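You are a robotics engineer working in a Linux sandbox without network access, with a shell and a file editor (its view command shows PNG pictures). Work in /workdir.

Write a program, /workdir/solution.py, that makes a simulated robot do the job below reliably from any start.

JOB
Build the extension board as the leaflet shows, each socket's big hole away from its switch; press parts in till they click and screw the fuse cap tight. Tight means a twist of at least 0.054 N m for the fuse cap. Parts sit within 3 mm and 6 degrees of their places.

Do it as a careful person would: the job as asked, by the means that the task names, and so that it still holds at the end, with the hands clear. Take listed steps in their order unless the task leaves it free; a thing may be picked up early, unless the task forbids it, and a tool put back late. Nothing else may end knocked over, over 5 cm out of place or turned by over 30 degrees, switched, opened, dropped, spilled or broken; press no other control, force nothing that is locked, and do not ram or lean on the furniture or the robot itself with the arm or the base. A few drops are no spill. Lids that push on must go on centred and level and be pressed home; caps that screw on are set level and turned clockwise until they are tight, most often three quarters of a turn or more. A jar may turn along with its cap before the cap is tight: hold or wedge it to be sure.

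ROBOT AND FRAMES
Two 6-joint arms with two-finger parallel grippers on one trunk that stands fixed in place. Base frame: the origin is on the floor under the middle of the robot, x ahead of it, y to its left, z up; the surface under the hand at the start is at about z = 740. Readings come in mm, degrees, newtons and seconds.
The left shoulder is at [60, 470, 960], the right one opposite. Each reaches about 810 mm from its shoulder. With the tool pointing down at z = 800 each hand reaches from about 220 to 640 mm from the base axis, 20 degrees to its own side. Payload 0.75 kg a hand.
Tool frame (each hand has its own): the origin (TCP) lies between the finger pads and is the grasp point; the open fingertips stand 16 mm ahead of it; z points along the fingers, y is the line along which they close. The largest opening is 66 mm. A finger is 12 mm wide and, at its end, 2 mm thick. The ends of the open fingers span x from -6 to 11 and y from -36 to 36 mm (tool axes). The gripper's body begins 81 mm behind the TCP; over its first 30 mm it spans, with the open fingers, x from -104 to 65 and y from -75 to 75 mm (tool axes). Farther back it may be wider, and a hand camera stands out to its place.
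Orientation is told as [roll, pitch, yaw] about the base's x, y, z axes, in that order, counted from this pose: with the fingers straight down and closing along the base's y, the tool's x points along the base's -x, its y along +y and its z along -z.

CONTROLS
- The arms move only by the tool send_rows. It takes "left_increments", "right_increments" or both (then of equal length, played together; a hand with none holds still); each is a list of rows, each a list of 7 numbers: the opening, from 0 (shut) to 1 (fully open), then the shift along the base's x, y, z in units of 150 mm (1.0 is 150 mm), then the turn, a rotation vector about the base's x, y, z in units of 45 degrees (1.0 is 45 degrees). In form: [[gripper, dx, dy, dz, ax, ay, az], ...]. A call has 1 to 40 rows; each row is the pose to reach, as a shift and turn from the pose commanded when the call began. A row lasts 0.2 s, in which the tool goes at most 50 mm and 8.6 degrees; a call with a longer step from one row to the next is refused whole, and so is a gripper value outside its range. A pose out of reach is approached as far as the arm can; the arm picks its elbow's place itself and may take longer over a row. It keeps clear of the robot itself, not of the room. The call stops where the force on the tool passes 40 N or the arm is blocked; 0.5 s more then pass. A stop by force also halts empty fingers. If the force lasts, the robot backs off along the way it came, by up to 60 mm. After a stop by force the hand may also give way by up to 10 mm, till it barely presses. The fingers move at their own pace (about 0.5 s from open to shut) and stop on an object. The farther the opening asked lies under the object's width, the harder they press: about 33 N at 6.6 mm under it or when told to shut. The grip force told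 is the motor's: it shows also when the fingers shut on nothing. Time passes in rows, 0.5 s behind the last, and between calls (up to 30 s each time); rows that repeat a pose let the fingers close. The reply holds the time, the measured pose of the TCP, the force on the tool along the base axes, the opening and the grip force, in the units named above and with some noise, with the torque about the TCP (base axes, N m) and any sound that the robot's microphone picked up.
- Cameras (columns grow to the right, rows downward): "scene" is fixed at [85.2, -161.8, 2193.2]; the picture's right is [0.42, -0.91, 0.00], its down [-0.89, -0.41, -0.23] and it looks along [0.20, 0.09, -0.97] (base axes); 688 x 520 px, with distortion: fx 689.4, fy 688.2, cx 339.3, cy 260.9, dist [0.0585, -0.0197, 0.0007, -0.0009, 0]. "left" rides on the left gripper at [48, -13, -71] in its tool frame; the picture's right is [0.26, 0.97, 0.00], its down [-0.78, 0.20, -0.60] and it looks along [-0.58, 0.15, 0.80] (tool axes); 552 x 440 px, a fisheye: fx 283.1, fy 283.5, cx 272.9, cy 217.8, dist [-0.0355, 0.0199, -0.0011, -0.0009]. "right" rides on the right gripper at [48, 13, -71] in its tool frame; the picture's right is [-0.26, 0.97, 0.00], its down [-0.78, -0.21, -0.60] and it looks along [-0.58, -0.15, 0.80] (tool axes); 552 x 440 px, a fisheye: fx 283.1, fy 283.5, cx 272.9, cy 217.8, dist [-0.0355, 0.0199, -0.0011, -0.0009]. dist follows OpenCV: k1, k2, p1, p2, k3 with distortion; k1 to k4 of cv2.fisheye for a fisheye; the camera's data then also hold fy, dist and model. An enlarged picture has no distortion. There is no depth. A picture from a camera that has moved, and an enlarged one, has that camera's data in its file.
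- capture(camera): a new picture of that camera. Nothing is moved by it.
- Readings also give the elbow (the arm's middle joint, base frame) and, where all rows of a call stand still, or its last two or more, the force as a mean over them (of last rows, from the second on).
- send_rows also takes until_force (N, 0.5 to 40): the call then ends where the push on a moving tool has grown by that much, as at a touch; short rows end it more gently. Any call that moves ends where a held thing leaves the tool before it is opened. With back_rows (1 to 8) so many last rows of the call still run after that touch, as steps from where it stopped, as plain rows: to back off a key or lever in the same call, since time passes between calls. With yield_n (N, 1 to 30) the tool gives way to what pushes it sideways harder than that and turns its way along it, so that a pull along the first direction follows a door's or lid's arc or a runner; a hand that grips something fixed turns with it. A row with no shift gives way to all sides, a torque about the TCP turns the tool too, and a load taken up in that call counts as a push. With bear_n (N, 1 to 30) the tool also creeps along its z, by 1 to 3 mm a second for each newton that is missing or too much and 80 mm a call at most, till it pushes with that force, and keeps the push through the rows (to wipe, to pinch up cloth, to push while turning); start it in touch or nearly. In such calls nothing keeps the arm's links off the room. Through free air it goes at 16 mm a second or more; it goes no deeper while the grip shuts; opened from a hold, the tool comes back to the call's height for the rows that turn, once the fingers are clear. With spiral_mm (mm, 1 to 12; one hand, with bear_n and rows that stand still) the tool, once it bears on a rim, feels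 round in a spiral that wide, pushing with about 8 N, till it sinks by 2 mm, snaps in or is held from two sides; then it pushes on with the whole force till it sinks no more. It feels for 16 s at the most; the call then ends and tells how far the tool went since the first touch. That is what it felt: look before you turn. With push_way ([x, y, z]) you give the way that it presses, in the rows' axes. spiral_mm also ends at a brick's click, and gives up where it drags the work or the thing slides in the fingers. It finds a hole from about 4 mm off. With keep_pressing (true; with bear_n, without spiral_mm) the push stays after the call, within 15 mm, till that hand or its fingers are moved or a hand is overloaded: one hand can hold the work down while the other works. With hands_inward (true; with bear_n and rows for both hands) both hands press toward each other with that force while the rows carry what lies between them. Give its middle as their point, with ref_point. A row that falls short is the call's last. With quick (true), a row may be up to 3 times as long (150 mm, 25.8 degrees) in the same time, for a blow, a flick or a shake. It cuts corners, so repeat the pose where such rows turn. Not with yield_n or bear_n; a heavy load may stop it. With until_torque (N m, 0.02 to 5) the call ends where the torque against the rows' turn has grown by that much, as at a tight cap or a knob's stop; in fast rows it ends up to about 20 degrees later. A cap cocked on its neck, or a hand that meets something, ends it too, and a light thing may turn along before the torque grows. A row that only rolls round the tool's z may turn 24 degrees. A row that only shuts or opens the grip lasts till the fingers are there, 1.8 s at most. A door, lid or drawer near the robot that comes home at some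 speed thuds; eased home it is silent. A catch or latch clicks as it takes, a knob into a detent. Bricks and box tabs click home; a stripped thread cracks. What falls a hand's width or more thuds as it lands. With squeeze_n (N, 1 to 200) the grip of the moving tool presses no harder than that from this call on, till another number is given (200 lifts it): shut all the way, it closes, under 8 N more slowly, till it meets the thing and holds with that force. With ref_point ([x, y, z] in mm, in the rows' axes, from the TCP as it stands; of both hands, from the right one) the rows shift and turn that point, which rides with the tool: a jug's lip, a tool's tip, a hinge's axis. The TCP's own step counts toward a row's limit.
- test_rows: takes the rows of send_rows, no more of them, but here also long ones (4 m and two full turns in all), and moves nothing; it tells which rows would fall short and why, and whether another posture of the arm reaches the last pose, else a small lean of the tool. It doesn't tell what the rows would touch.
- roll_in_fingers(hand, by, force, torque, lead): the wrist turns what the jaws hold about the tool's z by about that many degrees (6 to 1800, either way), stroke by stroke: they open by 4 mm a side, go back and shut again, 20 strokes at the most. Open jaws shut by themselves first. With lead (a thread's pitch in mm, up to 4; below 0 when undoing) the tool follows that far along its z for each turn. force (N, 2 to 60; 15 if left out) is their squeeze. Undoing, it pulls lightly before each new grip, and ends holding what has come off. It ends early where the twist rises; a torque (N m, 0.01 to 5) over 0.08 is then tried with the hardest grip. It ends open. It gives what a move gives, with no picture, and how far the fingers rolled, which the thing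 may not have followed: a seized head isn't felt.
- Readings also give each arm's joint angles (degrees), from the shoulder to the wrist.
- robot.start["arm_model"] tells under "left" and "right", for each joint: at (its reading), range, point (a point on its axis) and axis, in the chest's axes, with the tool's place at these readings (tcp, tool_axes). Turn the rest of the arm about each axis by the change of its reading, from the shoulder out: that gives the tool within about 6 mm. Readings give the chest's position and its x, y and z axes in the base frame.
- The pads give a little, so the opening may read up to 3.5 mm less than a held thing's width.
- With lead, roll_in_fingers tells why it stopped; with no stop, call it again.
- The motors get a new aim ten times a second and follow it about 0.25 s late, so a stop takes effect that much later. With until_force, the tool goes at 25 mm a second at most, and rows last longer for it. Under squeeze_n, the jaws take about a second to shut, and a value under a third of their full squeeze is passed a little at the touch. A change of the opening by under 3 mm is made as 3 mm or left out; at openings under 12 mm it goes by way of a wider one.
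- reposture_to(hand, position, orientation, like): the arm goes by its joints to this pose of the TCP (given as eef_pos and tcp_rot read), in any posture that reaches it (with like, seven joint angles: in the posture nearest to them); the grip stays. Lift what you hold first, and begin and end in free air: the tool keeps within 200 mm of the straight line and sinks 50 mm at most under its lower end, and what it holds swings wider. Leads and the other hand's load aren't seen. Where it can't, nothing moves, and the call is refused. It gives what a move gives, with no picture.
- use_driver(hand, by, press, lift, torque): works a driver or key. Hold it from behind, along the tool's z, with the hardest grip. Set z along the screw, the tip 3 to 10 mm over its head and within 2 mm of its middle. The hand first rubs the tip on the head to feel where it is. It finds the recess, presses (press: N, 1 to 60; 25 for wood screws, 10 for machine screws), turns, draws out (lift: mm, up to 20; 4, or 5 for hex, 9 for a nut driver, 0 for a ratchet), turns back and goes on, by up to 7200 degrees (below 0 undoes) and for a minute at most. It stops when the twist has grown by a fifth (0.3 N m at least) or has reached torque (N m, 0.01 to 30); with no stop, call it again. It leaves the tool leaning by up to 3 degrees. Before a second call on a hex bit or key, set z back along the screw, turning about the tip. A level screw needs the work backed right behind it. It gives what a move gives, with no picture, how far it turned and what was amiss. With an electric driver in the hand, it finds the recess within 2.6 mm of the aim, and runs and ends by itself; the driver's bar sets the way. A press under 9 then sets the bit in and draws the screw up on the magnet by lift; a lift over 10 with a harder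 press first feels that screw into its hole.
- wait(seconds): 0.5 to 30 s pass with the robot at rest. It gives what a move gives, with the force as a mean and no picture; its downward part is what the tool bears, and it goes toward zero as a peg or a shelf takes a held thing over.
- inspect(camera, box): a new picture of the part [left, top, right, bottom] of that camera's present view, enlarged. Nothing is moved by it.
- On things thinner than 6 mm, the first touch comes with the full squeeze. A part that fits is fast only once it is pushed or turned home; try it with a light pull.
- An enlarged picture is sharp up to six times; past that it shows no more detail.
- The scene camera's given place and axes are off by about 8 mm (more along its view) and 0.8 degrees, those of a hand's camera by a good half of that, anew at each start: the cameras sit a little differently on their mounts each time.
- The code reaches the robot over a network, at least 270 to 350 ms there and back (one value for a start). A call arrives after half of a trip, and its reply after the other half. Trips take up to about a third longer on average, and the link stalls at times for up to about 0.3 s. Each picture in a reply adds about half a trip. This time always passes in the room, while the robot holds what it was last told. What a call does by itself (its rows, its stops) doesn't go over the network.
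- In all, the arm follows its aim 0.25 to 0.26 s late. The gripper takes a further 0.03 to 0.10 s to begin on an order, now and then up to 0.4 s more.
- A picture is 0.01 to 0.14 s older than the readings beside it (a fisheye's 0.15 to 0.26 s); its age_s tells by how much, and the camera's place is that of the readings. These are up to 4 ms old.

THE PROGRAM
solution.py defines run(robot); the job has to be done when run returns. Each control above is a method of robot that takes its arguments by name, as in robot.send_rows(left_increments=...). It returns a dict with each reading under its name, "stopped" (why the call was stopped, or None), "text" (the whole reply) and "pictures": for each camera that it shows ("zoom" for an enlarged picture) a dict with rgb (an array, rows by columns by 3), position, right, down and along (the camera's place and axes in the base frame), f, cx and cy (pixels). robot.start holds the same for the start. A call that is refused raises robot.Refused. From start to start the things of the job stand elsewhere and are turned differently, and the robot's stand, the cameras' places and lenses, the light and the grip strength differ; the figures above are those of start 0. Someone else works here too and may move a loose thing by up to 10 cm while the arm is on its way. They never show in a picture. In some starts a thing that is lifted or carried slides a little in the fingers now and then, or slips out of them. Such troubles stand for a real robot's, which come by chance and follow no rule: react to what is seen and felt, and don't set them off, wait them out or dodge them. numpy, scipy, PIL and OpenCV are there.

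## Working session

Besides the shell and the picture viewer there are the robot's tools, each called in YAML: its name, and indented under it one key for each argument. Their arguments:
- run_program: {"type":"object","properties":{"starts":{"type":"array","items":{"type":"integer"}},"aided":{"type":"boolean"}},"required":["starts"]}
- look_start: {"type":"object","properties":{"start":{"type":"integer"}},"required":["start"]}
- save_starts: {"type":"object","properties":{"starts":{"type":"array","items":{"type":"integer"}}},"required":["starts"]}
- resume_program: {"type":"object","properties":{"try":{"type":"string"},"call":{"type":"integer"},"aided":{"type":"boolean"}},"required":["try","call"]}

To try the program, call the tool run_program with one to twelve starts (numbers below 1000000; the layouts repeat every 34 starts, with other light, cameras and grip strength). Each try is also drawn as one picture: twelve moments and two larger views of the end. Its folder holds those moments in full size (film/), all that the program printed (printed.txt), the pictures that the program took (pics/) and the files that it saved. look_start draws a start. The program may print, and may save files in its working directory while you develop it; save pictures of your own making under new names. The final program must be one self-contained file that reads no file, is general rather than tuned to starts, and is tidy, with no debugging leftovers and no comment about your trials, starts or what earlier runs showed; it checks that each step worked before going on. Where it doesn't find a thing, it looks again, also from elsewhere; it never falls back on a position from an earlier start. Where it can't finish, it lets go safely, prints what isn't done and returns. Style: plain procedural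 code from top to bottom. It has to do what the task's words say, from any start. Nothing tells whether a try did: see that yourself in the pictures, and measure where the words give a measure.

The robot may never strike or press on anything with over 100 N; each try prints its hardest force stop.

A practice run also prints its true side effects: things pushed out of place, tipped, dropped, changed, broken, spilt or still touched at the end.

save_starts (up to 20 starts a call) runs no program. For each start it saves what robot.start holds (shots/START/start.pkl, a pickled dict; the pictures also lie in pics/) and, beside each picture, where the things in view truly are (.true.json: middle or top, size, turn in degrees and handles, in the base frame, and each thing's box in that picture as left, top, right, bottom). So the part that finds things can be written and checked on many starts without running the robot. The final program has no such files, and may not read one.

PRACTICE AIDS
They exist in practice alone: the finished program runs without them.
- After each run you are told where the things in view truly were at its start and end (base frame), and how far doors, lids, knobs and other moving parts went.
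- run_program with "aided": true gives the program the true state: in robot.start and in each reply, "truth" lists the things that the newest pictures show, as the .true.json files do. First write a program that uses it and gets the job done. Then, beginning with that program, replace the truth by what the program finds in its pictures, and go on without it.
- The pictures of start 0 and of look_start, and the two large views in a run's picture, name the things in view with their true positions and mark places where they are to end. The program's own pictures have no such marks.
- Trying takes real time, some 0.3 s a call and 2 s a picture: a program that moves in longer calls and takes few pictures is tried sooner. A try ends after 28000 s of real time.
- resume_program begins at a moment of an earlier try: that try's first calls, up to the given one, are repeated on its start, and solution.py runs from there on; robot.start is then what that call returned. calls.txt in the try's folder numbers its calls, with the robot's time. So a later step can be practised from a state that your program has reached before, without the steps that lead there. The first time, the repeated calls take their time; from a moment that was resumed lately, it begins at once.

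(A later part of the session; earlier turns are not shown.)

```bash
cd /workdir && cat src/40_looking.py src/45_finding.py src/50_clearance.py
```

```text
# ---------------------------------------------------------------- pictures

def make_picture(rgb, f, centre, T):
    return {"rgb": rgb, "f": f, "centre": np.asarray(centre, float), "pose": T,
            "smooth": cv2.GaussianBlur(rgb.astype(np.float32), (0, 0), 1.0)}


def enlarge(world, camera, lens, points, largest):
    """Enlarged pictures that hold these points (camera frame), each of so many pixels' width at most."""
    points = points[points[:, 2] > NEAR]
    if not len(points):
        return []
    slopes = points[:, :2] / points[:, 2:]
    radius = np.linalg.norm(slopes, axis=1, keepdims=True) + 1e-9
    if camera == "scene":
        slopes = slopes * (1 + lens["dist"][0] * np.minimum(radius, 1) ** 2)
    else:
        slopes = slopes * np.arctan(radius) / radius
    pixels = slopes * lens["f"] + (lens["cx"], lens["cy"])
    size = np.array(lens["rgb"].shape[1::-1])
    low, high = np.maximum(pixels.min(0), 0), np.minimum(pixels.max(0), size)
    if (high - low < 12).any():
        return []
    xs, ys = (np.linspace(a, b - 12, int((b - a) / largest) + 2).astype(int).tolist() for a, b in zip(low, high))
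    zooms = [world["robot"].inspect(camera=camera, box=[x0, y0, x1 + 12, y1 + 12])["pictures"]["zoom"]
             for x0, x1 in zip(xs, xs[1:]) for y0, y1 in zip(ys, ys[1:])]
    return [make_picture(zoom["rgb"], zoom["f"], (zoom["cx"] - 0.5, zoom["cy"] - 0.5), given_pose(zoom))
            for zoom in zooms]


def lens_matrix(picture):
    (cx, cy), f = picture["centre"], picture["f"]
    return np.array([[f, 0, cx], [0, f, cy], [0, 0, 1]]) @ picture["pose"][:3, :3].T


def joined(pictures, view, size):
    """Pictures that were taken from one place, as another view from there of this width and height."""
    total, weight = np.zeros((*size[::-1], 3), np.float32), np.zeros(size[::-1], np.float32)
    for picture in pictures:
        H = lens_matrix(view) @ np.linalg.inv(lens_matrix(picture))
        inner = np.pad(np.ones(np.array(picture["rgb"].shape[:2]) - 4, np.uint8), 2)
        share = cv2.warpPerspective(cv2.distanceTransform(inner, cv2.DIST_L1, 3) ** 2, H, size.tolist())
        total += cv2.warpPerspective(picture["rgb"], H, size.tolist()) * share[..., None]
        weight += share
    view = make_picture((total / (weight[..., None] + 1e-6)).astype(np.uint8), view["f"], view["centre"], view["pose"])
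    return {**view, "covered": weight > 0.5}


def panorama(pictures):
    axes = Rotation.from_matrix([picture["pose"][:3, :3] for picture in pictures]).mean().as_matrix()
    rays = np.vstack([np.linalg.solve(lens_matrix(picture) @ axes, np.c_[
        picture["centre"] + [(1, 0), (-1, 0), (0, 1), (0, -1)] * picture["centre"], np.ones(4)].T).T
                      for picture in pictures])
    slopes = np.clip(rays[:, :2] / rays[:, 2:], -1.3, 1.3)
    f = min(pictures[0]["f"], 1000 / np.ptp(slopes, axis=0).max())
    view = {"f": f, "centre": -slopes.min(0) * f, "pose": pose(axes, pictures[-1]["pose"][:3, 3])}
    return joined(pictures, view, (np.ptp(slopes, axis=0) * f).astype(int))


def hand_picture(world, arm, points, largest=330):
    pictures = enlarge(world, arm["hand"], arm["lens"], apply(inv(tool_pose(arm) @ arm["camera"]), points), largest)
    if not pictures:
        raise Setback(f"the {arm['hand']} camera doesn't look at the work")
    picture = panorama(pictures) if len(pictures) > 1 else pictures[0]
    read = forward(arm["hand"], arm["joints"])
    creep = picture["pose"][:3, 3] - apply(read, arm["camera"][:3, 3])
    arm["joints"] = backward(arm["hand"], shifted(read, creep))
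    picture["mounted"] = inv(forward(arm["hand"], arm["joints"])) @ picture["pose"]
    picture["pose"] = tool_pose(arm) @ arm["lens error"] @ picture["mounted"]
    return picture


def fingers(arm):
    """The fingers as a thing that hides others."""
    return solid(finger_faces(arm["opening"])), tool_pose(arm)


def surroundings(kind, T, margin):
    low, high = bounds(kind)
    return apply(T, box_corners(low - margin, high + margin))


def box_corners(low, high):
    return np.array([(x, y, z) for x in (low[0], high[0]) for y in (low[1], high[1]) for z in (low[2], high[2])])


def top_view(pictures, low, high):
    """Joins pictures that were taken from one place into a view straight down, a pixel to a mm of table."""
    eye = pictures[0]["pose"][:3, 3]
    view = {"f": eye[2] - TABLE, "centre": (np.array(high) - eye[:2])[::-1],
            "pose": pose(np.array([[0, -1, 0], [-1, 0, 0], [0, 0, -1.0]]), eye)}
    return joined(pictures, view, np.subtract(high, low).astype(int)[::-1])


WORK_LOW, WORK_HIGH = (150, -580), (810, 800)


def scene_tiles(world):
    lens, tiles = world["robot"].start["pictures"]["scene"], []
    xs, ys = np.linspace(WORK_LOW[0], WORK_HIGH[0], 3), np.linspace(WORK_LOW[1], WORK_HIGH[1], 5)
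    for x0, x1 in zip(xs, xs[1:]):
        for y0, y1 in zip(ys, ys[1:]):
            corners = box_corners((x0 - 10, y0 - 10, TABLE), (x1 + 10, y1 + 10, TABLE))
            tiles += enlarge(world, "scene", lens, apply(inv(given_pose(lens)), corners), 1000)
    return tiles


# ---------------------------------------------------------------- finding things on the table

COUNTS = {kind: 4 if kind in ("socket", "switch") else 1 for kind in MODELS}
LEAFLET_WIDTH = 430
STANDING = ("loose", "seated")
ROUND = ("holder", "lamp", "fuse", "cap")
# How each kind can rest: (tilt, turn about its own axis before the tilt), the usual way first.
RESTS = {kind: [(0, 0)] for kind in MODELS} | {kind: [(0, 0), (81.6, 90)] for kind in RAIL_PLACES} | {
    "switch": [(82.9, 0), (0, 0), (81.1, 90), (180, 0)],
    "charger": [(82.9, 0), (0, 0), (81.1, 90), (180, 0)],
    "socket": [(0, 0), (180, 0), (76, 0), (76, 180), (81.1, 90), (81.1, -90)],
    "surge guard": [(0, 0), (90, 0), (90, 90)],
    "holder": [(90, 0), (0, 0)], "lamp": [(90, 0), (0, 0), (180, 0)], "fuse": [(90, 0)], "cap": [(0, 0), (90, 0)]}


def bounds(kind):
    points = MODELS[kind]["points"]
    return points.min(0), points.max(0)


def middle(kind):
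    return np.mean(bounds(kind), 0)


def resting(kind, rest):
    """The pose of a part that rests on z = 0, with its middle over the origin."""
    R = ry(rest[0]) @ rz(rest[1])
    lowest = 0 if kind == "frame" else (MODELS[kind]["points"] @ R[2]).min()
    return pose(R, (*-(R @ middle(kind))[:2], -lowest))


def centre_of(thing):
    return apply(thing["pose"], middle(thing["kind"]))


def tint(rgb):
    """How colours differ from the bare table's, in brightness and in hue."""
    return (np.sqrt(rgb / COLOURS["table"]) - 1).astype(np.float32) @ OPPONENT


def table_spot(view, pixel):
    eye = view["pose"][:3, 3]
    return eye[:2] - (pixel - view["centre"])[..., ::-1] * (eye[2] - TABLE) / view["f"]


def add_contrast(view):
    """Takes the light and the table's own colour out of a top view, and marks the table's top in it."""
    size = view["rgb"].shape[1::-1]
    small = cv2.resize(view["smooth"], None, fx=1 / 6, fy=1 / 6, interpolation=cv2.INTER_AREA) + 1
    covered = cv2.resize(view["covered"] * 1.0, small.shape[1::-1], interpolation=cv2.INTER_AREA) > 0.99
    table = np.median(small[covered], 0)
    covered &= np.linalg.norm(tint(small / table * COLOURS["table"])[..., 1:], axis=2) < 0.1
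    for tolerance in (0.3, 0.15, 0.1, 0.07):
        bare = (covered & (np.linalg.norm(tint(small / table * COLOURS["table"]), axis=2) < tolerance))[..., None]
        table = ((cv2.GaussianBlur(small * bare, (0, 0), 8) + 1e-3 * table)
                 / (cv2.GaussianBlur(np.float32(bare), (0, 0), 8)[..., None] + 1e-3))
    top = cv2.convexHull(cv2.findNonZero(cv2.morphologyEx(np.uint8(bare), cv2.MORPH_OPEN, np.ones((5, 5)))))
    view["on table"] = cv2.fillConvexPoly(np.zeros(size[::-1], np.uint8), top * 6 + 3, 1)
    view["contrast"] = tint(view["smooth"] / cv2.resize(table, size) * COLOURS["table"]) * view["covered"][..., None]
    return view


def template(view, model, T, border):
    """A part's expected contrast, the pixels that count (it and a border), and their window."""
    pixels = project(view, apply(T, model["points"]))[0]
    window = (*(pixels.min(0) - border - 1).astype(int), *(pixels.max(0) + border + 2).astype(int))
    _, faces, colours, _, _ = draw(view, [(model, T)], window)
    mask = cv2.dilate(np.float32(faces > 0), cv2.getStructuringElement(cv2.MORPH_ELLIPSE, (2 * border + 1,) * 2))
    return cv2.GaussianBlur(tint(colours)[faces], (0, 0), 0.8) * mask[..., None], mask, window


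def crop(image, window):
    x0, y0, x1, y1 = window
    return cv2.warpAffine(image, np.float32([[1, 0, -x0], [0, 1, -y0]]), (int(x1 - x0), int(y1 - y0)),
                          flags=cv2.INTER_NEAREST)


def likeness(view, model, T):
    """1 where the view shows just this part in this pose, 0 where it shows bare table."""
    expected, mask, window = template(view, model, T, 3)
    seen = crop(view["contrast"], window) * mask[..., None]
    expected *= np.maximum(crop(np.float32(view["covered"]), window), 0.5)[..., None]
    return 2 * np.sum(seen * expected) / (np.sum(seen ** 2) + np.sum(expected ** 2))


def candidates(view, model, rest, yaws):
    """Poses at which templates of a part in this resting pose match the view, the best first."""
    size = np.ptp(model["points"], axis=0)
    scale = 4 if size[1] > 100 else 3 if size[0] > 100 else 2
    contrast = cv2.resize(view["contrast"], None, fx=1 / scale, fy=1 / scale, interpolation=cv2.INTER_AREA)
    coarse = {"f": view["f"] / scale, "centre": (view["centre"] + 0.5) / scale - 0.5, "pose": view["pose"]}
    energy = (contrast ** 2).sum(2)
    allowed = cv2.resize(cv2.erode(view["on table"], np.ones((13, 13))), energy.shape[::-1],
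                         interpolation=cv2.INTER_NEAREST)
    cell = int(coarse["f"] * min(8 / size[2], 0.5))
    found = []
    for v in range(0, energy.shape[0], cell):
        for u in range(0, energy.shape[1], cell):
            shape = np.array(energy[v:v + cell, u:u + cell].shape[::-1])
            if (energy * allowed)[max(v - 8, 0):v + cell + 8, max(u - 8, 0):u + cell + 8].max() < 0.15:
                continue
            spot = table_spot(coarse, (u, v) + shape // 2)
            scores = []
            for yaw in yaws:
                expected, mask, window = template(coarse, model, at(*spot, TABLE, yaw) @ rest, 2)
                window = window + np.r_[-(shape // 2), shape - 1 - shape // 2]
                cross = cv2.matchTemplate(crop(contrast, window), expected, cv2.TM_CCORR)
                power = cv2.matchTemplate(crop(energy, window), mask, cv2.TM_CCORR)
                scores.append(2 * cross / (power + np.sum(expected ** 2)))
            best = np.max(scores, 0) * allowed[v:v + cell, u:u + cell]
            for row, column in np.argwhere((best > 0.4) & (best == cv2.dilate(best, np.ones((9, 9))))):
                spot = table_spot(coarse, np.array([u + column, v + row]))
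                yaw = yaws[np.argmax([score[row, column] for score in scores])]
                found.append((best[row, column], at(*spot, TABLE, yaw) @ rest))
    return [T for _, T in sorted(found, key=lambda match: -match[0])]


def lookalikes(kind, T):
    """This pose and those that look much like it."""
    if kind == "socket":
        return list(T @ pose(rz([0, 90, 180, 270])))
    if kind == "block":
        return list(T @ pose(rz([0, 180])))
    if kind == "charger" and abs(T[2, 2]) < 0.7:
        body = pose(p=apply(T, (0, 0, 8)))
        return [T, body @ pose(rz(180)) @ inv(body) @ T]
    return [T]


def matches(view, kind, model, rest, count):
    """The best few places of a part in a view, fitted to the edges there: (merit, pose) for each."""
    size = np.ptp(model["points"], axis=0)
    yaws = np.arange(0, 180 if kind in (*RAIL_PLACES, "surge guard") and rest[0] == 0 else 360,
                     360 if kind in ROUND and rest[0] % 180 == 0 else 15 if size[0] < 100 else 3 if size[1] < 20 else 6)
    tried = []
    for T in candidates(view, model, resting(kind, rest), yaws):
        if len(tried) < count and all(norm((T - other)[:3, 3]) > size[0] / 5 + 12 for other in tried):
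            tried.append(T)
    fits = [refine(view, model, T, T, spread((5, 5, 2), (1, 1, 8)), reaches=(6, 3, 2))
            for rough in tried for T in lookalikes(kind, rough)]
    if size[0] > 100:
        fits += [locate(view, model, T, spread((3, 3, 1), (0.6, 0.6, 2)), reaches=(3, 2)) for T in tried]
    return [((likeness(view, model, fit["pose"]) + fit["score"]) / 2, fit["pose"]) for fit in fits if fit]


def settled(kind, T, eye):
    """The nearest pose in which a part rests on the table, along the line of sight."""
    rest = min((resting(kind, rest) for rest in RESTS[kind]), key=lambda rest: rest_error(kind, rest, T))
    centre, height = apply(T, middle(kind)), TABLE + apply(rest, middle(kind))[2]
    centre = eye + (centre - eye) * (height - eye[2]) / (centre[2] - eye[2])
    if kind in ROUND:
        yaw = heading(T[:3, 2]) if abs(rest[2, 2]) < 0.5 else 0
    else:
        yaw = heading((T[:3, :3] @ rest[:3, :3].T)[:, 0])
    return at(*centre[:2], TABLE, yaw) @ rest


def rest_error(kind, rest, T):
    return abs(rest[2, 2] - T[2, 2]) if kind in ROUND else norm(rest[2, :3] - T[2, :3])


def cover_up(view, outline):
    """Blanks what is explained already, so that no other part is found in it."""
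    hull = cv2.convexHull(np.rint(outline).astype(np.int32))
    cv2.fillConvexPoly(view["contrast"], hull, (0, 0, 0))
    cv2.polylines(view["contrast"], [hull], True, (0, 0, 0), 3)


def silhouette(view, thing):
    return project(view, apply(thing["pose"], MODELS[thing["kind"]]["points"]))[0]


def find_leaflet(view):
    """The middle of the leaflet's foot, with x pointing behind it: the nearest long edge with light behind."""
    light = cv2.blur(view["contrast"][..., 0], (5, 1))
    edge = np.float32(np.roll(light, 2, 0) - np.roll(light, -2, 0) > 0.06)
    lines = []
    for yaw in np.arange(-20, 20, 0.5):
        x, y = np.mgrid[540:820, -500:800]
        spots = apply(at(0, 0, TABLE, yaw), np.stack([x, y, 0 * x], -1))
        cover = cv2.blur(cv2.remap(edge, project(view, spots)[0].astype(np.float32), None, cv2.INTER_NEAREST),
                         (LEAFLET_WIDTH, 1), borderType=cv2.BORDER_CONSTANT)
        lines += [(cover[k].max(), at(0, 0, TABLE, yaw) @ at(x[k, 0], y[0, cover[k].argmax()], 0))
                  for k in np.argsort(-cover.max(1))[:12]]
    best = max(cover for cover, _ in lines)
    if best < 0.5:
        raise Setback("the leaflet isn't to be seen")
    return min((foot for cover, foot in lines if cover > 0.92 * best), key=lambda foot: foot[0, 3])


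def cover_leaflet(view, foot):
    """The leaflet shows all the parts, so nothing is looked for on it or behind it."""
    side = LEAFLET_WIDTH / 2
    outline = apply(foot, [(x, y, z) for x, z in ((5, 0), (400, 0), (75, 140)) for y in (-side, side)])
    pixels = np.rint(project(view, outline)[0]).astype(np.int32)
    cv2.fillConvexPoly(view["on table"], cv2.convexHull(pixels), 0)


def find_things(view, wanted, rests=1):
    """Finds up to so many of each kind, in so many ways of resting. Large kinds could hide small ones."""
    found = []
    for kinds in (["shell"], ["cover", "frame", "block"], [*RAIL_PLACES, "socket"],
                  ["surge guard", "switch", "holder", "charger", "lamp", "cap"], ["fuse"]):
        ranked = [(*match, kind) for kind in kinds if wanted.get(kind) for rest in RESTS[kind][:rests]
                  for match in matches(view, kind, MODELS[kind], rest, wanted[kind] + 4)]
        for merit, T, kind in sorted(ranked, key=lambda match: -match[0]):
            if (merit > (0.55 if kind == "shell" else 0.63) and sum(thing["kind"] == kind for thing in found) < wanted[kind]
                    and likeness(view, MODELS[kind], T) > 0.5):
                found.append({"kind": kind, "pose": settled(kind, T, view["pose"][:3, 3]), "state": "loose",
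                              "merit": merit})
                cover_up(view, silhouette(view, found[-1]))
    return found


# ---------------------------------------------------------------- keeping clear of things
# The room is a map of heights with cells of 1 mm. What clears it stays clear when raised.

MAP_LOW, MAP_SIZE = np.array([100, -720]), np.array([820, 1600])
MARGINS = (2, 5, 10)
OVERHEAD = {"f": 1e6, "centre": np.zeros(2),
            "pose": pose(np.array([[0, 1, 0], [1, 0, 0], [0, 0, -1.0]]), (*MAP_LOW, TABLE + 1e6))}


def frame_points(x0, x1, y0, y1, z, spacing):
    """Points along the sides of a level rectangle."""
    corners = level(rectangle(x1 - x0, y1 - y0, (x0 + x1) / 2, (y0 + y1) / 2), z)
    return np.vstack([np.linspace(a, b, int(norm(b - a) / spacing) + 1, endpoint=False)
                      for a, b in zip(corners, np.roll(corners, 1, 0))])


def finger_points(heights, spacing):
    """Points on both fingers when they are shut."""
    half = np.vstack([frame_points(*(np.interp(-z, -FINGER[:, 0], FINGER[:, k]) for k in (1, 2, 3, 4)), z, spacing)
                      for z in heights]) + (0, 0.01, 0)
    return np.vstack([half, half * (1, -1, 1)])


FINGERTIP = np.array([2.8, 0, 16])
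TIP_POINTS = finger_points((16, 12, 8, 3, -3, -9, -14), 7)
ROOT_POINTS = finger_points((-24, -35, -50, -65), 20)
BODY_POINTS = np.vstack([frame_points(*section, 18) for section in (
    (-35, 30, -75, 75, -81), (-35, 30, -75, 75, -115), (30, 66, -34, 34, -70), (30, 66, -34, 34, -97),
    (-104, -70, -23, 23, -88), (-117, -70, -23, 23, -108), (-110, -60, -23, 23, -135),
    (-40, 40, -40, 40, -160), (-40, 40, -45, 45, -210))])


def opened(points, opening):
    return points + np.sign(points[:, 1:2]) * (0, opening / 2, 0)


def room_heights(world):
    """The table, the robot's stand, the wall and the leaflet."""
    x, y = np.ogrid[:MAP_SIZE[0], :MAP_SIZE[1]]
    x, y = x + MAP_LOW[0], y + MAP_LOW[1]
    heights = np.full(MAP_SIZE, TABLE, np.float32)
    stand = np.mean([apply(arm["foot"], SHOULDERS[hand]) for hand, arm in world["arms"].items()], 0)
    heights[(x < stand[0] + 118) & (np.abs(y - stand[1]) < 620)] = 834
    heights[np.hypot(x - stand[0], np.abs(y - stand[1]) - 470) < 115] = 940
    foot = world["leaflet"]
    behind, along = ((x - foot[0, 3]) * foot[0, k] + (y - foot[1, 3]) * foot[1, k] for k in (0, 1))
    sheet = (behind > -6) & (np.abs(along) < LEAFLET_WIDTH / 2 + 15)
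    heights[sheet] = TABLE + np.minimum((behind[sheet] + 10) / np.tan(27 * DEG), 280)
    heights[:, y[0] > world["wall"]] = 2000
    return heights


def relief(world, without=()):
    """The heights of the room and its things, grown sideways by each of the margins."""
    things = [(MODELS[thing["kind"]], thing["pose"]) for thing in world["things"]
              if thing["state"] in STANDING and not any(thing is other for other in without)]
    nearness = draw(OVERHEAD, things, (0, 0, *MAP_SIZE[::-1]))[0].astype(float)
    heights = np.maximum(world["room"], TABLE + 1e6 - 1 / np.maximum(nearness, 1e-9)).astype(np.float32)
    maps = []
    for step in np.diff((0, *MARGINS)):
        heights = cv2.dilate(heights, cv2.getStructuringElement(cv2.MORPH_ELLIPSE, (2 * int(step) + 1,) * 2))
        maps.append(heights)
    return maps


def clearances(maps, poses, points):
    """For each map and each pose, how high the lowest of these points stays above the map."""
    gaps = np.zeros((len(maps), len(poses)), np.float32)
    points = points.T.astype(np.float32)
    for first in range(0, len(poses), 2000):
        T = poses[first:first + 2000].astype(np.float32)
        x, y, z = (T[:, k, :3] @ points + T[:, k, 3:] for k in range(3))
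        cells = (np.clip((x + np.float32(0.5 - MAP_LOW[0])).astype(np.int32), 0, MAP_SIZE[0] - 1) * MAP_SIZE[1]
                 + np.clip((y + np.float32(0.5 - MAP_LOW[1])).astype(np.int32), 0, MAP_SIZE[1] - 1))
        for k, heights in enumerate(maps):
            gaps[k, first:first + 2000] = (z - heights.take(cells)).min(1)
    return gaps


def near_stand(arm, q, points):
    """True where the robot, by its own reckoning, would not let these points come so near to its stand."""
    X = apply(forward(arm["hand"], q), points)
    return ((X[..., 0] < 183) & (X[..., 2] < 840)).any(-1)


def hand_points(arm):
    """Points on the whole hand and on what it holds."""
    points = [opened(TIP_POINTS, arm["opening"]), opened(ROOT_POINTS, arm["opening"]), BODY_POINTS]
    if arm["held"]:
        low, high = bounds(arm["held"]["kind"])
        points += [apply(arm["in hand"], frame_points(low[0], high[0], low[1], high[1], z, 12))
                   for z in (low[2], high[2])]
    return np.vstack(points)
```

```bash
cd /workdir && cat src/55_moving.py src/60_calibrating.py src/65_planning.py
```

```text
# ---------------------------------------------------------------- moving

PARKED = {hand: backward(hand, pose(rz(-side * 97) @ DOWN, (30, side * 235, 1010)))
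          for hand, side in zip(HANDS, (1, -1))}
ASIDE = {hand: backward(hand, pose(rz(side * 20) @ DOWN, (330, side * 520, 1050))) for hand, side in zip(HANDS, (1, -1))}
HOVER = 50.0
MOST_BIAS = np.array([0.5, 0.45, 0.6, 1.0, 1.0, 1.0])


def follow(world, arm, path, extra=0.0, pressing=False, **options):
    """Takes the joints through a path, leading each by its friction; extra is added to the aims."""
    aims = []
    for q in path:
        arm["way"] = np.clip(arm["way"] + (q - arm["target"]) / 0.1, -1, 1)
        arm["target"] = q
        aims.append(q + lag(q, arm["way"]) + arm["bias"])
    reply = play(world, arm, np.array(aims) + extra, **options)
    if arm["held"] and (arm["opening"] < arm["held width"] / 2 or "left the tool" in reply["text"]):
        thing = arm["held"]
        thing["pose"], thing["state"], arm["held"] = held_pose(arm), "dropped", None
        raise Setback(f"the {thing['kind']} has slipped out of the fingers")
    if reply["stopped"] and not pressing:
        raise Setback(f"the {arm['hand']} arm was stopped: {reply['stopped']}")
    return reply


def take_bearings(world, arm):
    """After a stop the commanded pose is only roughly known. This settles it; the hand must be in free air."""
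    if arm["unsure"]:
        reposture(world, arm, np.clip(arm["joints"] + lag(arm["joints"], 0), LOWEST, HIGHEST))


def resample(arm, corners, step, ease=0):
    """Joint angles along a path with corners, about so many mm apart, the first and last steps shorter."""
    lengths = [0]
    for a, b in zip(corners, corners[1:]):
        tips = apply(true_pose(arm, np.linspace(a, b, 9)), np.zeros((1, 3)))[:, 0]
        turned = max(norm(twist_to(true_pose(arm, a), true_pose(arm, b))[3:]), 0.7 * np.abs(b - a).max())
        lengths.append(lengths[-1] + max(np.linalg.norm(np.diff(tips, axis=0), axis=1).sum(), 6 * turned, 0.01))
    count = int(np.ceil(lengths[-1] / step)) + ease
    speeds = np.minimum(np.minimum(np.arange(count) + 1, count - np.arange(count)), ease + 1)
    stations = np.cumsum(speeds) / speeds.sum() * lengths[-1]
    return np.stack([np.interp(stations, lengths, column) for column in np.array(corners).T], 1)


def drawn_in(arm, q, up, inward):
    T = shifted(true_pose(arm, q), UP * up - rz(q[0])[:, 0] * inward)
    wanted = joints_for(arm, T)
    wanted[3:] = q[3:] + np.clip(wrap(wanted[3:] - q[3:]), -20, 20)
    return np.clip(wanted, LOWEST + 2, HIGHEST - 2)


def travel(world, arm, goal):
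    """Goes to joint angles by the lowest way round that keeps well clear of everything."""
    take_bearings(world, arm)
    maps, points, start = relief(world), hand_points(arm), arm["target"]
    routes = []
    for up, inward in ((0, 0), (30, 0), (70, 20), (120, 50), (90, 120), (170, 140), (150, 230)):
        corners = [start, drawn_in(arm, start, up, inward), drawn_in(arm, goal, up, inward), goal]
        if inward > 40:
            corners[1:-1] = [drawn_in(arm, start, 40, 10), *corners[1:-1], drawn_in(arm, goal, 40, 10)]
        gaps = clearances(maps, true_pose(arm, resample(arm, corners, 8)), points)
        routes.append((np.sum(gaps[2] < 20) + 20 * np.sum(gaps[1] < 8), len(routes), corners))
        if routes[-1][0] == 0:
            break
    arm["bias"] = np.zeros(6)
    return follow(world, arm, resample(arm, min(routes)[2], 40, ease=2))


def straight(arm, T, step):
    """Joint angles along the straight line to a pose, with short steps at both ends."""
    start = true_pose(arm, arm["target"])
    twist = twist_to(start, T)
    count = int(np.ceil(max(norm(twist[:3]), 6 * norm(twist[3:])) / step)) + 2
    shares = (1 - np.cos(np.arange(1, count + 1) / count * np.pi)) / 2
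    return np.clip(joints_for(arm, np.array([nudged(start, twist * share) for share in shares])), LOWEST, HIGHEST)


def glide(world, arm, T, step=10.0, **options):
    return follow(world, arm, straight(arm, T, step), **options)


def rise(world, arm, height=HOVER):
    glide(world, arm, raised(true_pose(arm, arm["target"]), height))
    take_bearings(world, arm)


def miss(arm, T, points):
    """How far these points of the tool lie to the side of where they would be at T."""
    return np.linalg.norm((apply(tool_pose(arm), points) - apply(T, points))[:, :2], axis=1).max()


def arrive(world, arm, T, points, tolerance):
    """Comes down onto a pose, each joint moving as it will in the descent, and learns what is amiss."""
    q = joints_for(arm, T)
    run_up = joints_for(arm, raised(T, 8)) - q
    run_up = np.where(run_up < 0, -1, 1) * np.maximum(np.abs(run_up), 0.4)
    for _ in range(5):
        follow(world, arm, q + run_up * np.array([1, 1, 1, 0.75, 0.5, 0.3, 0.15, 0.05, 0])[:, None])
        if miss(arm, T, points) < tolerance and abs(tool_pose(arm)[2, 3] - T[2, 3]) < 2 * tolerance:
            return True
        arm["bias"] = np.clip(arm["bias"] + 0.8 * (q - arm["joints"]), -MOST_BIAS, MOST_BIAS)
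        tolerance *= 1.15
    return False


def sink(world, arm, T, point):
    """Goes straight down till a point of the tool is as low as at T or is held up, and learns what is amiss."""
    for share in (0.75, 1, 1):
        aimed = true_pose(arm, arm["target"])
        left, allowed = (apply(P, point)[2] - apply(T, point)[2] for P in (tool_pose(arm), raised(aimed, 2.5)))
        step = min(left * share, allowed)
        if step < 0.6:
            break
        follow(world, arm, np.linspace(arm["target"], joints_for(arm, raised(aimed, -step)), int(step / 2) + 2)[1:])
    q = joints_for(arm, T)
    arm["bias"], arm["target"] = arm["bias"] + arm["target"] - q, q


def set_grip(world, arm, opening, **options):
    arm["grip"] = float(np.clip(opening, 0, FULL_OPENING))
    return follow(world, arm, [arm["target"]] * 3, **options)


def is_parked(arm):
    return norm(arm["target"] - PARKED[arm["hand"]]) < 10


def park(world, but=None):
    for hand, arm in world["arms"].items():
        if arm is not but and not is_parked(arm):
            travel(world, arm, PARKED[hand])


ATTITUDES = np.array([rz(way) @ ry(tilt) @ rz(roll - way) @ DOWN for tilt in (0, 15, 30, 45, 60)
                      for way in range(0, 360 if tilt else 1, 20) for roll in range(0, 360, 20)])


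def viewpoints(arm, maps, target, distance):
    """Joint angles from which the hand's camera sees a point past the fingers, and each view's slant."""
    eye = arm["camera"][:3, 3]
    sight = (np.array([0, 0, 90]) - eye) / norm((0, 0, 90) - eye)
    poses = pose(ATTITUDES, target - ATTITUDES @ (eye + sight * distance))
    q = joints_for(arm, poses)
    fine = np.flatnonzero(leeway(q) > 4)
    fine = fine[clearances(maps[2:], poses[fine], hand_points(arm))[0] > 25]
    return q[fine], np.arccos(-(ATTITUDES[fine] @ sight)[:, 2]) / DEG


# ---------------------------------------------------------------- calibrating the arms on the shell
# An arm's errors: six joint offsets, the shift and tilt of its foot, the shift and turn of its camera.

ERROR_SIZES = np.array([2.5, 1.5, 1.5, 4, 4, 4, 20, 20, 6, 0.4, 0.4, 4, 4, 4, 0.5, 0.5, 0.5])


def with_errors(arm, errors):
    shoulder, eye = pose(p=SHOULDERS[arm["hand"]]), pose(p=arm["camera"][:3, 3])
    return {"offsets": errors[:6], "foot": nudged(shoulder, np.r_[errors[6:11], 0]) @ inv(shoulder),
            "lens error": nudged(eye, errors[11:]) @ inv(eye)}


def seen_at(arm, errors, view):
    """Where a view puts the shell if the arm has these errors."""
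    trial = {**arm, **with_errors(arm, errors)}
    return true_pose(trial, view["joints"]) @ trial["lens error"] @ view["shell"]


def sensitivity(arm, errors, view):
    T = seen_at(arm, errors, view)
    return np.array([twist_to(T, seen_at(arm, errors + step, view)) for step in np.eye(17) * 0.01]).T / 0.01


def fit_errors(arm, errors, views, shell):
    """The errors that best explain the views, their covariance and each view's misfit."""
    for _ in range(4):
        information, pull, misfits = np.diag(ERROR_SIZES ** -2), -errors / ERROR_SIZES ** 2, []
        for view in views:
            J, residual = sensitivity(arm, errors, view), twist_to(seen_at(arm, errors, view), shell)
            weight = np.linalg.inv(2 * view["covariance"] + spread(0.4, 0.08))
            misfits.append(residual @ weight @ residual)
            weight /= 1 + misfits[-1] / 20 * (len(views) > 4)
            information += J.T @ weight @ J
            pull += J.T @ weight @ residual
        errors = errors + np.linalg.solve(information, pull)
    return errors, np.linalg.inv(information), np.array(misfits)


def calibrate(world, arm):
    """Looks at the shell in many postures; True if the views agree."""
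    shell, maps = world["board"]["pose"], relief(world)
    park(world, but=arm)
    choices = []
    for x, distance in ((-50, 200), (50, 200), (0, 280), (0, 400)):
        q, slant = viewpoints(arm, maps, apply(shell, (x, 0, 20)), distance)
        choices += list(q[(slant < 55) & (np.abs(q[:, 5]) < 130) & (np.abs(q[:, 3]) < 90)])
    choices = np.array(choices)
    errors, covariance, views, misfits = np.zeros(17), np.diag(ERROR_SIZES ** 2), [], []
    novelty = -np.abs(choices - np.median(choices, 0)).sum(1)
    for attempt in range(18):
        travel(world, arm, choices[novelty.argmax()])
        apart = np.linalg.norm((choices - choices[novelty.argmax()]) * (3, 3, 2, 1, 1.5, 0.6), axis=1)
        novelty = np.minimum(novelty, apart) if attempt else apart
        picture = hand_picture(world, arm, surroundings("shell", shell, 12 if len(views) > 3 else 40), 1000)
        view = {"joints": arm["joints"], "shell": picture["mounted"] @ inv(picture["pose"]) @ shell}
        J = sensitivity(arm, errors, view)
        fit = locate(picture, MODELS["shell"], shell, J @ covariance @ J.T + spread(2, 0.5), [fingers(arm)])
        if fit and fit["score"] > 0.55:
            fit = refine(picture, MODELS["shell"], fit["pose"], fit["pose"], spread(20, 5), [fingers(arm)], (3, 2))
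            view.update(shell=picture["mounted"] @ inv(picture["pose"]) @ fit["pose"], covariance=fit["covariance"])
            views.append(view)
            errors, covariance, misfits = fit_errors(arm, errors, views, shell)
            arm.update(with_errors(arm, errors))
            trace("view", arm["hand"], arm["joints"].round(), round(fit["score"], 2), misfits.round(), picture=picture, fits=[fit])
        if np.sum(np.less(misfits, 30)) >= 11:
            trace("errors", errors, np.sqrt(np.diag(covariance)))
            return True
    return False


# ---------------------------------------------------------------- choosing grasps
# A part that no hand can take straight to its place is put down on the way, once or twice.

# Ways to hold each kind: the turn of the closing line from the part's y, the width, the point between
# the pads, how low and how far to the side of it a fingertip may go, the most tilt, and a cost.
GRIPS = {
    **{name: [(0, 7.7, (x, 0, z), 6, 99, 45, abs(x) / 25 + (z > 11) * 2) for x in (0, -26, 26, -52, 52) for z in (11, 16)]
       for name in RAIL_PLACES},
    "surge guard": [(0, 40, (0, 0, 11), 3.5, 9, 110, 0), (90, 24, (0, 0, 11), 3.5, 17, 110, 0)],
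    "frame": [(0, 59.5, (-4, -26.25, 8.5), 3.5, 99, 35, 0), (0, 20.5, (-4, -6.75, 8.5), 3.5, 99, 15, 1)]
    + [(90, 15, (x, 16, 8.5), 3.5, 99, 35, 3) for x in (-30, 22)],
    "charger": [(0, 45, (0, 0, 24), 4.5, 8, 180, 0), (90, 22, (0, 0, 24), 4.5, 19, 180, 0.5)],
    "socket": [(0, 45, (0, 0, 24), 4.5, 19, 180, 0), (90, 44, (0, 0, 24), 4.5, 19, 180, 0)],
    "switch": [(0, 30, (0, 0, 24), 4.5, 8, 180, 0), (90, 22, (0, 0, 24), 4.5, 12, 180, 0)],
    "holder": [(0, 19.6, (0, 0, 24), 4.5, 7, 120, 0)],
    "lamp": [(0, 14, (0, 0, 24.5), 5, 4.7, 120, 0)],
    "cover": [(0, 56.8, (-4, -27.6, 8), 3, 99, 25, 0), (0, 15.1, (-4, -6.75, 8), 3, 99, 20, 1)]
    + [(0, 56.8, (-4, -27.6, 7), 5, 99, 35, 0.2)] + [(90, 6.6, (x, 14, 7), 5, 99, 35, 3) for x in (-30, 22)],
    "fuse": [(0, 6, (0, 0, 26), 7, 1.8, 110, 0)],
    "cap": [(0, 22.3, (0, 0, 14), 7, 9, 110, 0)],
}

# How far the tool may lean on a round part that is put in, with the camera higher and lower: its foot must be seen.
LEANS = {"holder": (-16, 16), "lamp": (-16, 16), "fuse": (-11, 41), "cap": (-1, 1)}


def grasps_of(kind):
    """Poses of the tool in the part's frame, with each one's width and cost."""
    poses, widths, costs = [], [], []
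    for line, width, point, low, side, most, cost in GRIPS[kind]:
        for tilt in np.arange(-most, most + 1, 5):
            for flip in (0, 180):
                R = ry(tilt) @ rz(flip) @ DOWN
                T = pose(R, -R @ (0 if kind == "cap" else 2.0, 0, 9))
                tips = apply(T, TIP_POINTS[TIP_POINTS[:, 2] > 7])
                way = -np.sign(tilt) * (20 < abs(tilt) < 160)
                T = shifted(T, (-way * max((way * tips[:, 0]).max() - side, 0), 0,
                                max(-low - tips[:, 2].min(), 0) * (abs(tilt) < 115)))
                poses.append(pose(rz(line), point) @ T)
                widths.append(width)
                costs.append(cost)
    return {"poses": np.array(poses), "widths": np.array(widths), "costs": np.array(costs)}


GRASPS = {kind: grasps_of(kind) for kind in GRIPS}


def equivalents(kind, T):
    """The poses of a part that can't be told from this one."""
    if kind in ROUND and abs(T[2, 2]) > 0.7:
        return T @ pose(rz(np.arange(0, 360, 15)))
    if kind in ROUND:
        return pose(rz(heading(T[:3, 2])) @ ry(np.arccos(T[2, 2]) / DEG), T[:3, 3])[None]
    return T @ pose(rz([0] if kind in ("socket", "frame", "cover") else [0, 180]))


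def tool_costs(arm, maps, tools, openings, inserting=False):
    """The cost of coming down to each of these poses of the tool; infinite where the hand can't."""
    costs = np.full(len(tools), np.inf)
    index = np.flatnonzero(tools[:, 2, 2] < -np.cos(58 * DEG))
    q = joints_for(arm, tools[index])
    index, q = index[leeway(q) > 2], q[leeway(q) > 2]
    above = joints_for(arm, raised(tools[index], HOVER))
    room = np.minimum(leeway(q), leeway(above))
    fine = (room > 2) & (np.abs(above - q).max(1) < 30)
    index, q, room = index[fine], q[fine], room[fine]
    tilt = np.arccos(np.minimum(-tools[index, 2, 2], 1)) / DEG
    costs[index] = (tilt / 35) ** 2 + np.maximum(1 - room / 12, 0) ** 2 * 3 + np.maximum(1 - q[:, 4] / 35, 0) * 4
    if inserting:
        eye = apply(tools[index], arm["camera"][None, :3, 3])[:, 0] - tools[index, :3, 3]
        costs[index] += np.maximum(0.65 - eye[:, 2] / np.linalg.norm(eye, axis=1), 0) * 12
    for opening in np.unique(openings):
        some = index[openings[index] == opening]
        points = np.vstack([opened(ROOT_POINTS, opening), BODY_POINTS])
        tips = clearances(maps[:2], tools[some], opened(TIP_POINTS, opening))
        body = clearances(maps[1:], tools[some], points)
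        close = tools[some, 0, 3] < 360
        costs[some[close][near_stand(arm, q[openings[index] == opening][close], points)]] = np.inf
        costs[some] += np.where((tips[0] < 1) | (body[0] < 4), np.inf,
                                1.5 * (tips[1] < 1) + 3 * np.clip(1 - body[1] / 15, 0, 1))
    return costs


def options(world, maps, kind, poses, spare, inserting=False):
    """For each of these poses, the cost of each grasp of each hand, and the equivalent pose that has it."""
    variants = [equivalents(kind, T) for T in poses]
    ends = np.cumsum([len(group) for group in variants])[:-1]
    tools = (np.vstack(variants)[:, None] @ GRASPS[kind]["poses"]).reshape(-1, 4, 4)
    openings = np.minimum(GRASPS[kind]["widths"] + 2 * spare, FULL_OPENING)
    costs = np.hstack([tool_costs(arm, maps, tools, np.resize(openings, len(tools)), inserting).reshape(-1, len(openings))
                       for arm in world["arms"].values()])
    groups = np.split(costs, ends)
    return (np.array([group.min(0) for group in groups]),
            [group[cost.argmin(0)] for group, cost in zip(variants, groups)])


def stopovers(world, maps, kind, count):
    """Free poses on the table at which a part could be put down."""
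    rng = np.random.default_rng(world["moves"])
    rests = RESTS[kind][:2 if kind in ("switch", "charger", "holder", "lamp") else 1]
    spots = rng.uniform((230, -350, TABLE), (620, 480, TABLE), (40000, 3))
    spots[::2] = rng.uniform((230, -130, TABLE), (480, 130, TABLE), (20000, 3))
    poses = pose(rz(rng.uniform(0, 360, len(spots))), spots)
    poses = poses @ np.array([resting(kind, rest) for rest in rests])[rng.integers(len(rests), size=len(spots))]
    low, high = bounds(kind)
    body = np.array(np.meshgrid(*(np.linspace(a, b, int((b - a) / 16) + 2) for a, b in zip(low, high)))).reshape(3, -1).T
    blocked = np.where((maps[2] > TABLE + 1) | ~world["table"], 1e4, 0).astype(np.float32)
    poses = poses[clearances([blocked], poses, apply(np.eye(4), [middle(kind)]))[0] > 0]
    return poses[clearances([blocked], poses, body)[0] > 0][:count]


def plan_move(world, thing, goal):
    """The next move of a part on its way to the goal; None if there is no way."""
    kind, maps = thing["kind"], relief(world, [thing])
    grasps = GRASPS[kind]
    extra = np.tile(grasps["costs"], 2)
    (start,), (starts,) = options(world, maps, kind, [thing["pose"]], 5)
    (end,), (ends,) = options(world, maps, kind, [goal], 2.5, inserting=True)
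    lean = np.tile(heading(-grasps["poses"][:, 2, [2, 0]]), 2)
    end = end + np.where(lean == np.clip(lean, *LEANS.get(kind, (-180, 180))), 0, np.inf)
    total, target, final = start + end + extra, ends, True
    if total.min() > 7:
        poses = stopovers(world, maps, kind, 150 if kind in ROUND else 400)
        costs, variants = options(world, maps, kind, poses, 5) if len(poses) else (np.zeros((0, len(end))), [])
        rest_of_way = (costs + end + extra).min(1)
        if len(poses) and (costs + start + rest_of_way[:, None]).min() > 8:
            onward = (costs + extra + rest_of_way[:, None]).min(0) + 4
            rest_of_way = np.minimum(rest_of_way, (costs + onward).min(1))
        detours = costs + start + extra + rest_of_way[:, None] + 4
        if len(poses) and detours.min() < total.min():
            best = detours.min(1).argmin()
            total, target, final = detours[best], variants[best], False
    best = total.argmin()
    if not np.isfinite(total[best]):
        return None
    hand, number = divmod(best, len(grasps["poses"]))
    return {"thing": thing, "arm": world["arms"][HANDS[hand]], "grasp": grasps["poses"][number], "final": final,
            "width": grasps["widths"][number], "from": starts[best], "to": target[best], "cost": total[best]}
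```

```bash
cd /workdir && cat src/70_surveying.py src/75_handling.py
```

```text
# ---------------------------------------------------------------- the map of the table
# A thing is loose, held, seated in the board, dropped, or gone from where the map had it.

SEARCH_SPOTS = [(x, y, TABLE) for x in (310, 530) for y in (-340, -120, 100, 320, 520)]


def board_model(world, but=None):
    """The board as it is built so far. What lies under the frame is too dim to be of use."""
    seated = [thing for thing in world["things"] if thing["state"] == "seated" and thing is not but]
    faces = FACES["shell"]
    if any(thing["kind"] == "frame" for thing in seated):
        faces = SHELL_WALL + patch(rectangle(260, 104), 20, "shade")
        seated = [thing for thing in seated if thing["place"][2, 3] > 20]
    return solid(faces + [face for thing in seated for face in placed(FACES[thing["kind"]], thing["place"])])


def move_board(world, T):
    world["board"]["pose"] = T
    for thing in world["things"]:
        if thing["state"] == "seated":
            thing["pose"] = T @ thing["place"]


def things_of(world, kind, states=("loose",)):
    return [thing for thing in world["things"] if thing["kind"] == kind and thing["state"] in states]


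def missing(world):
    """How many of each kind the map lacks. The fuse is looked for only once it has left its block."""
    counts = {**COUNTS, "fuse": min(len(things_of(world, "fuse", ("dropped", "gone"))), 1)}
    counts = {kind: count - len(things_of(world, kind, (*STANDING, "held"))) for kind, count in counts.items()}
    return {kind: count for kind, count in counts.items() if count > 0}


def scene_view(world):
    return add_contrast(top_view(scene_tiles(world), WORK_LOW, WORK_HIGH))


def hand_view(world, spot):
    """Looks down on the table round a spot with a hand's camera; None if no hand can."""
    maps = relief(world)
    choices = [(slant, arm["hand"], q.tolist()) for arm in world["arms"].values() if not arm["held"]
               for q, slant in zip(*viewpoints(arm, maps, spot, 300))]
    if not choices:
        return None
    _, hand, q = min(choices)
    arm = world["arms"][hand]
    park(world, but=arm)
    arm["grip"] = FULL_OPENING
    travel(world, arm, np.array(q))
    picture = hand_picture(world, arm, frame_points(*(spot[[0, 0, 1, 1]] + (-180, 180, -180, 180)), TABLE, 40))
    hidden = draw(picture, [fingers(arm)], (0, 0, *picture["rgb"].shape[1::-1]))[1] > 0
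    picture["rgb"] = picture["rgb"] * ~hidden[..., None]
    view = top_view([picture], spot[:2] - 180, spot[:2] + 180)
    view["covered"] &= cv2.erode(view["rgb"].max(2), np.ones((7, 7))) > 0
    return add_contrast(view)


def survey(world, view):
    """Makes the first map."""
    world["things"] = find_things(view, {"shell": 1, "cover": 1, "frame": 1, "block": 1})
    if not things_of(world, "shell"):
        raise Setback("the board's shell isn't to be seen")
    world["board"], world["leaflet"] = world["things"][0], find_leaflet(view)
    world["home"] = world["board"]["pose"]
    cover_leaflet(view, world["leaflet"])
    world["things"] += find_things(view, missing(world))
    points = np.vstack([surroundings(thing["kind"], thing["pose"], 0)[:, :2] for thing in world["things"]])
    outline = cv2.convexHull(np.rint(points - MAP_LOW)[:, ::-1].astype(np.int32))
    world["table"] = cv2.fillConvexPoly(np.zeros(MAP_SIZE, np.uint8), outline, 1) > 0
    world["wall"] = max(points[:, 1].max() + 30, world["home"][1, 3] + 530)
    world["room"] = room_heights(world)


def find_board(world, view):
    """Finds the board anew, wherever it has got to."""
    model, T = board_model(world), world["board"]["pose"]
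    fit = locate(view, model, T, spread((3, 3, 0.5), (0.2, 0.2, 1.5)), reaches=(3, 2))
    if not fit or fit["score"] < 0.55:
        merit, T = max(matches(view, "shell", model, (0, 0), 3), key=lambda match: match[0], default=(0, T))
        trace("board anew", merit, twist_to(world["board"]["pose"], T))
        if merit > 0.55:
            move_board(world, settled("shell", T, view["pose"][:3, 3]))


def add_from(world, view, doubted=()):
    """Looks for what the map lacks in a view, leaving out what is known and what is doubted."""
    cover_leaflet(view, world["leaflet"])
    for thing in [thing for thing in world["things"] if thing["state"] in STANDING] + list(doubted):
        cover_up(view, silhouette(view, thing))
    for rests in (1, None):
        found = find_things(view, missing(world), rests)
        world["things"] += found
        trace("found", missing(world), [(t["kind"], t["pose"][:2, 3].round(), round(t["merit"], 2)) for t in found], picture=view if rests else None)


def search(world, first_spots=()):
    """Looks over the table with the hands' cameras for as long as the map lacks something."""
    for spot in (*first_spots, *SEARCH_SPOTS):
        if missing(world) and (view := hand_view(world, np.array(spot, float))):
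            add_from(world, view)
    world["things"] = [thing for thing in world["things"] if thing["state"] in (*STANDING, "held")]
    if not things_of(world, "fuse", (*STANDING, "held")):
        world["things"] += [{"kind": "fuse", "pose": block["pose"] @ FUSE_IN_BLOCK, "state": "loose", "block": block}
                            for block in things_of(world, "block")]


def remap(world):
    """Brings the map up to date: with the scene camera, then with the hands' cameras."""
    park(world)
    view = scene_view(world)
    find_board(world, view)
    lost = [thing for thing in world["things"] if thing["state"] in ("dropped", "gone")]
    world["things"] = [thing for thing in world["things"] if thing["state"] != "loose" or thing is world["board"]
                       or thing.get("propped") or likeness(view, MODELS[thing["kind"]], thing["pose"]) > 0.6
                       and not thing.get("block")]
    add_from(world, view, [thing for thing in lost if thing["state"] == "gone"])
    search(world, [(*centre_of(thing)[:2], TABLE) for thing in lost])


# ---------------------------------------------------------------- looking closely, picking up, putting down

def neighbours(world, thing, reach=200):
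    return [(MODELS[other["kind"]], other["pose"]) for other in world["things"]
            if other is not thing and other["kind"] != "fuse" and other["state"] in STANDING
            and norm(centre_of(other) - centre_of(thing)) < reach]


def about(T, point, shift, turn, axes=np.eye(3)):
    """Covariance of the pose T from doubts that are told at a point and in axes of their own."""
    L = lever(T[:3, 3] - point) @ np.kron(np.eye(2), axes)
    return L @ spread(shift, turn) @ L.T


def look_at(world, arm, thing, doubt):
    """The pose of a loose thing as this hand sees it. The fuse is thin, so its block is found first."""
    if thing.get("block"):
        thing["block"]["pose"] = look_at(world, arm, thing["block"], doubt)
    kind = thing["kind"]
    T, doubt = (thing["block"]["pose"] @ FUSE_IN_BLOCK, 1.5) if thing.get("block") else (thing["pose"], doubt)
    picture = hand_picture(world, arm, surroundings(kind, T, 8 + 2 * doubt))
    others = [fingers(arm), *neighbours(world, thing)]
    swing = min(1.2 * doubt, 60 * doubt / np.ptp(bounds(kind), axis=0).max())
    tilt = swing if thing.get("propped") else 0.6
    fits = [locate(picture, MODELS[kind], guess,
                   about(guess, apply(T, middle(kind)), (doubt, doubt, 1.5), (tilt, tilt, swing)), others)
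            for guess in lookalikes(kind, T)]
    fit = max(filter(None, fits), key=lambda fit: fit["score"], default=None)
    trace("look", kind, [round(fit["score"], 2) for fit in fits if fit], fit and twist_to(T, fit["pose"]), picture=picture, fits=[fit])
    if not fit or fit["score"] < 0.5:
        thing["state"] = "gone"
        raise Setback(f"the {kind} isn't where it was")
    return fit["pose"]


def look_in_hand(arm, picture, others=()):
    """Finds how the part lies between the fingers: as before, as it was taken, or else after a slide."""
    kind, tool, others = arm["held"]["kind"], tool_pose(arm), [fingers(arm), *others]
    edges = model_edges(picture, MODELS[kind], held_pose(arm), others)
    fits = [(edges and judge(picture, edges, held_pose(arm)), 0.07)]
    for T, shift, swing, bonus in ((tool @ inv(arm["grasp"]), 1.1, 1, 0), (held_pose(arm), 4, 6, -0.06)):
        covariance = about(T, apply(tool, (2, 0, 11)), (shift, 0.8, shift), (0.7, swing, 0.7), tool[:3, :3])
        fits.append((locate(picture, MODELS[kind], T, covariance, others, good=0.9), bonus))
    enough = max([50] + [0.7 * len(fit["matched"]) for fit, _ in fits if fit])
    merits = [fit["score"] * min(1, len(fit["matched"]) / enough) + bonus if fit else 0 for fit, bonus in fits]
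    fit = fits[np.argmax(merits)][0]
    trace("in hand", kind, np.array(merits), fit and twist_to(inv(arm["grasp"]), inv(tool) @ fit["pose"]), picture=picture, fits=[fit])
    if max(merits) > 0.6:
        arm["in hand"] = inv(tool) @ fit["pose"]
    return max(merits) > 0.5


def pick_up(world, move, seen):
    arm, thing = move["arm"], move["thing"]
    kind, lying = thing["kind"], seen @ inv(thing["pose"]) @ move["from"]
    T = lying @ move["grasp"]
    arrive(world, arm, raised(T, 18), np.array([(0, 0, 12)]), 1.0)
    glide(world, arm, T, 4)
    trace("at grasp", twist_to(T, tool_pose(arm)), arm["force"])
    if tool_pose(arm)[2, 3] - T[2, 3] > 4:
        raise Setback(f"the fingers don't get down round the {kind}")
    set_grip(world, arm, 0, squeeze_n=200)
    trace("shut", arm["opening"], move["width"], twist_to(T, tool_pose(arm)), arm["force"])
    if not -4 < arm["opening"] - move["width"] < 5:
        set_grip(world, arm, max(arm["opening"], move["width"]) + 8)
        raise Setback(f"the fingers haven't shut on the {kind}")
    grasp = move["grasp"] @ nudged(np.eye(4), twist_to(np.eye(4), inv(T) @ tool_pose(arm)) * (1, 0, 1, 0, 1, 0))
    arm.update({"held": thing, "grasp": grasp, "in hand": inv(grasp), "held width": arm["opening"],
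                "taken from": lying})
    thing.update(state="held", block=None, propped=False)
    glide(world, arm, raised(T, HOVER))
    look_in_hand(arm, hand_picture(world, arm, surroundings(kind, held_pose(arm), 8), 1000))


def let_go(world, arm, spare):
    thing = arm["held"]
    thing["pose"], thing["state"], arm["held"] = held_pose(arm), "loose", None
    set_grip(world, arm, arm["opening"] + 2 * spare + 2)


def put_down(world, arm, target):
    thing = arm["held"]
    travel(world, arm, joints_for(arm, raised(target @ inv(arm["in hand"]), HOVER)))
    look_in_hand(arm, hand_picture(world, arm, surroundings(thing["kind"], held_pose(arm), 10)))
    T = target @ inv(arm["in hand"])
    glide(world, arm, raised(T, 8))
    glide(world, arm, raised(T, -2), 3)
    trace("put down", twist_to(T, tool_pose(arm)), arm["force"])
    let_go(world, arm, 5)
    thing["pose"] = target
    rise(world, arm)


def put_aside(world, arm):
    """Puts the held part down wherever the hand can do that best, or else where it was taken from."""
    thing, maps = arm["held"], relief(world)
    poses = [T for spot in stopovers(world, maps, thing["kind"], 300) for T in equivalents(thing["kind"], spot)]
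    poses = np.array([arm["taken from"], *poses])
    costs = tool_costs(arm, maps, poses @ inv(arm["in hand"]), np.full(len(poses), arm["opening"] + 12))
    put_down(world, arm, poses[costs.argmin()])


def fetch(world, kind, goal):
    """Gets a part of this kind into a hand that can bring it to the goal; gives its last move."""
    things = things_of(world, kind)
    if not things:
        raise Setback(f"no {kind} is to be found")
    for _ in range(7):
        world["moves"] += 1
        move = min(filter(None, (plan_move(world, thing, goal) for thing in things)),
                   key=lambda move: move["cost"], default=None)
        if move is None:
            raise Setback(f"no hand can get at the {kind}")
        arm, thing, things = move["arm"], move["thing"], [move["thing"]]
        trace("plan", kind, arm["hand"], move["final"], round(move["cost"], 1), move["width"], move["from"][:3, 3], move["to"][:3, 3], "tilts", [round(angle_between(-(move[end] @ move["grasp"])[:3, 2], UP)) for end in ("from", "to")])
        park(world, but=arm)
        arm["grip"] = min(move["width"] + 10, FULL_OPENING)
        travel(world, arm, joints_for(arm, raised(move["from"] @ move["grasp"], HOVER)))
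        seen = look_at(world, arm, thing, 6)
        change = twist_to(thing["pose"], seen)
        if norm(change[3:]) > 25 or norm(change[:3]) > 20:
            thing["pose"] = seen
            continue
        pick_up(world, move, seen)
        if move["final"]:
            return move
        put_down(world, arm, move["to"])
    raise Setback(f"the {kind} doesn't come into a good grip")
```

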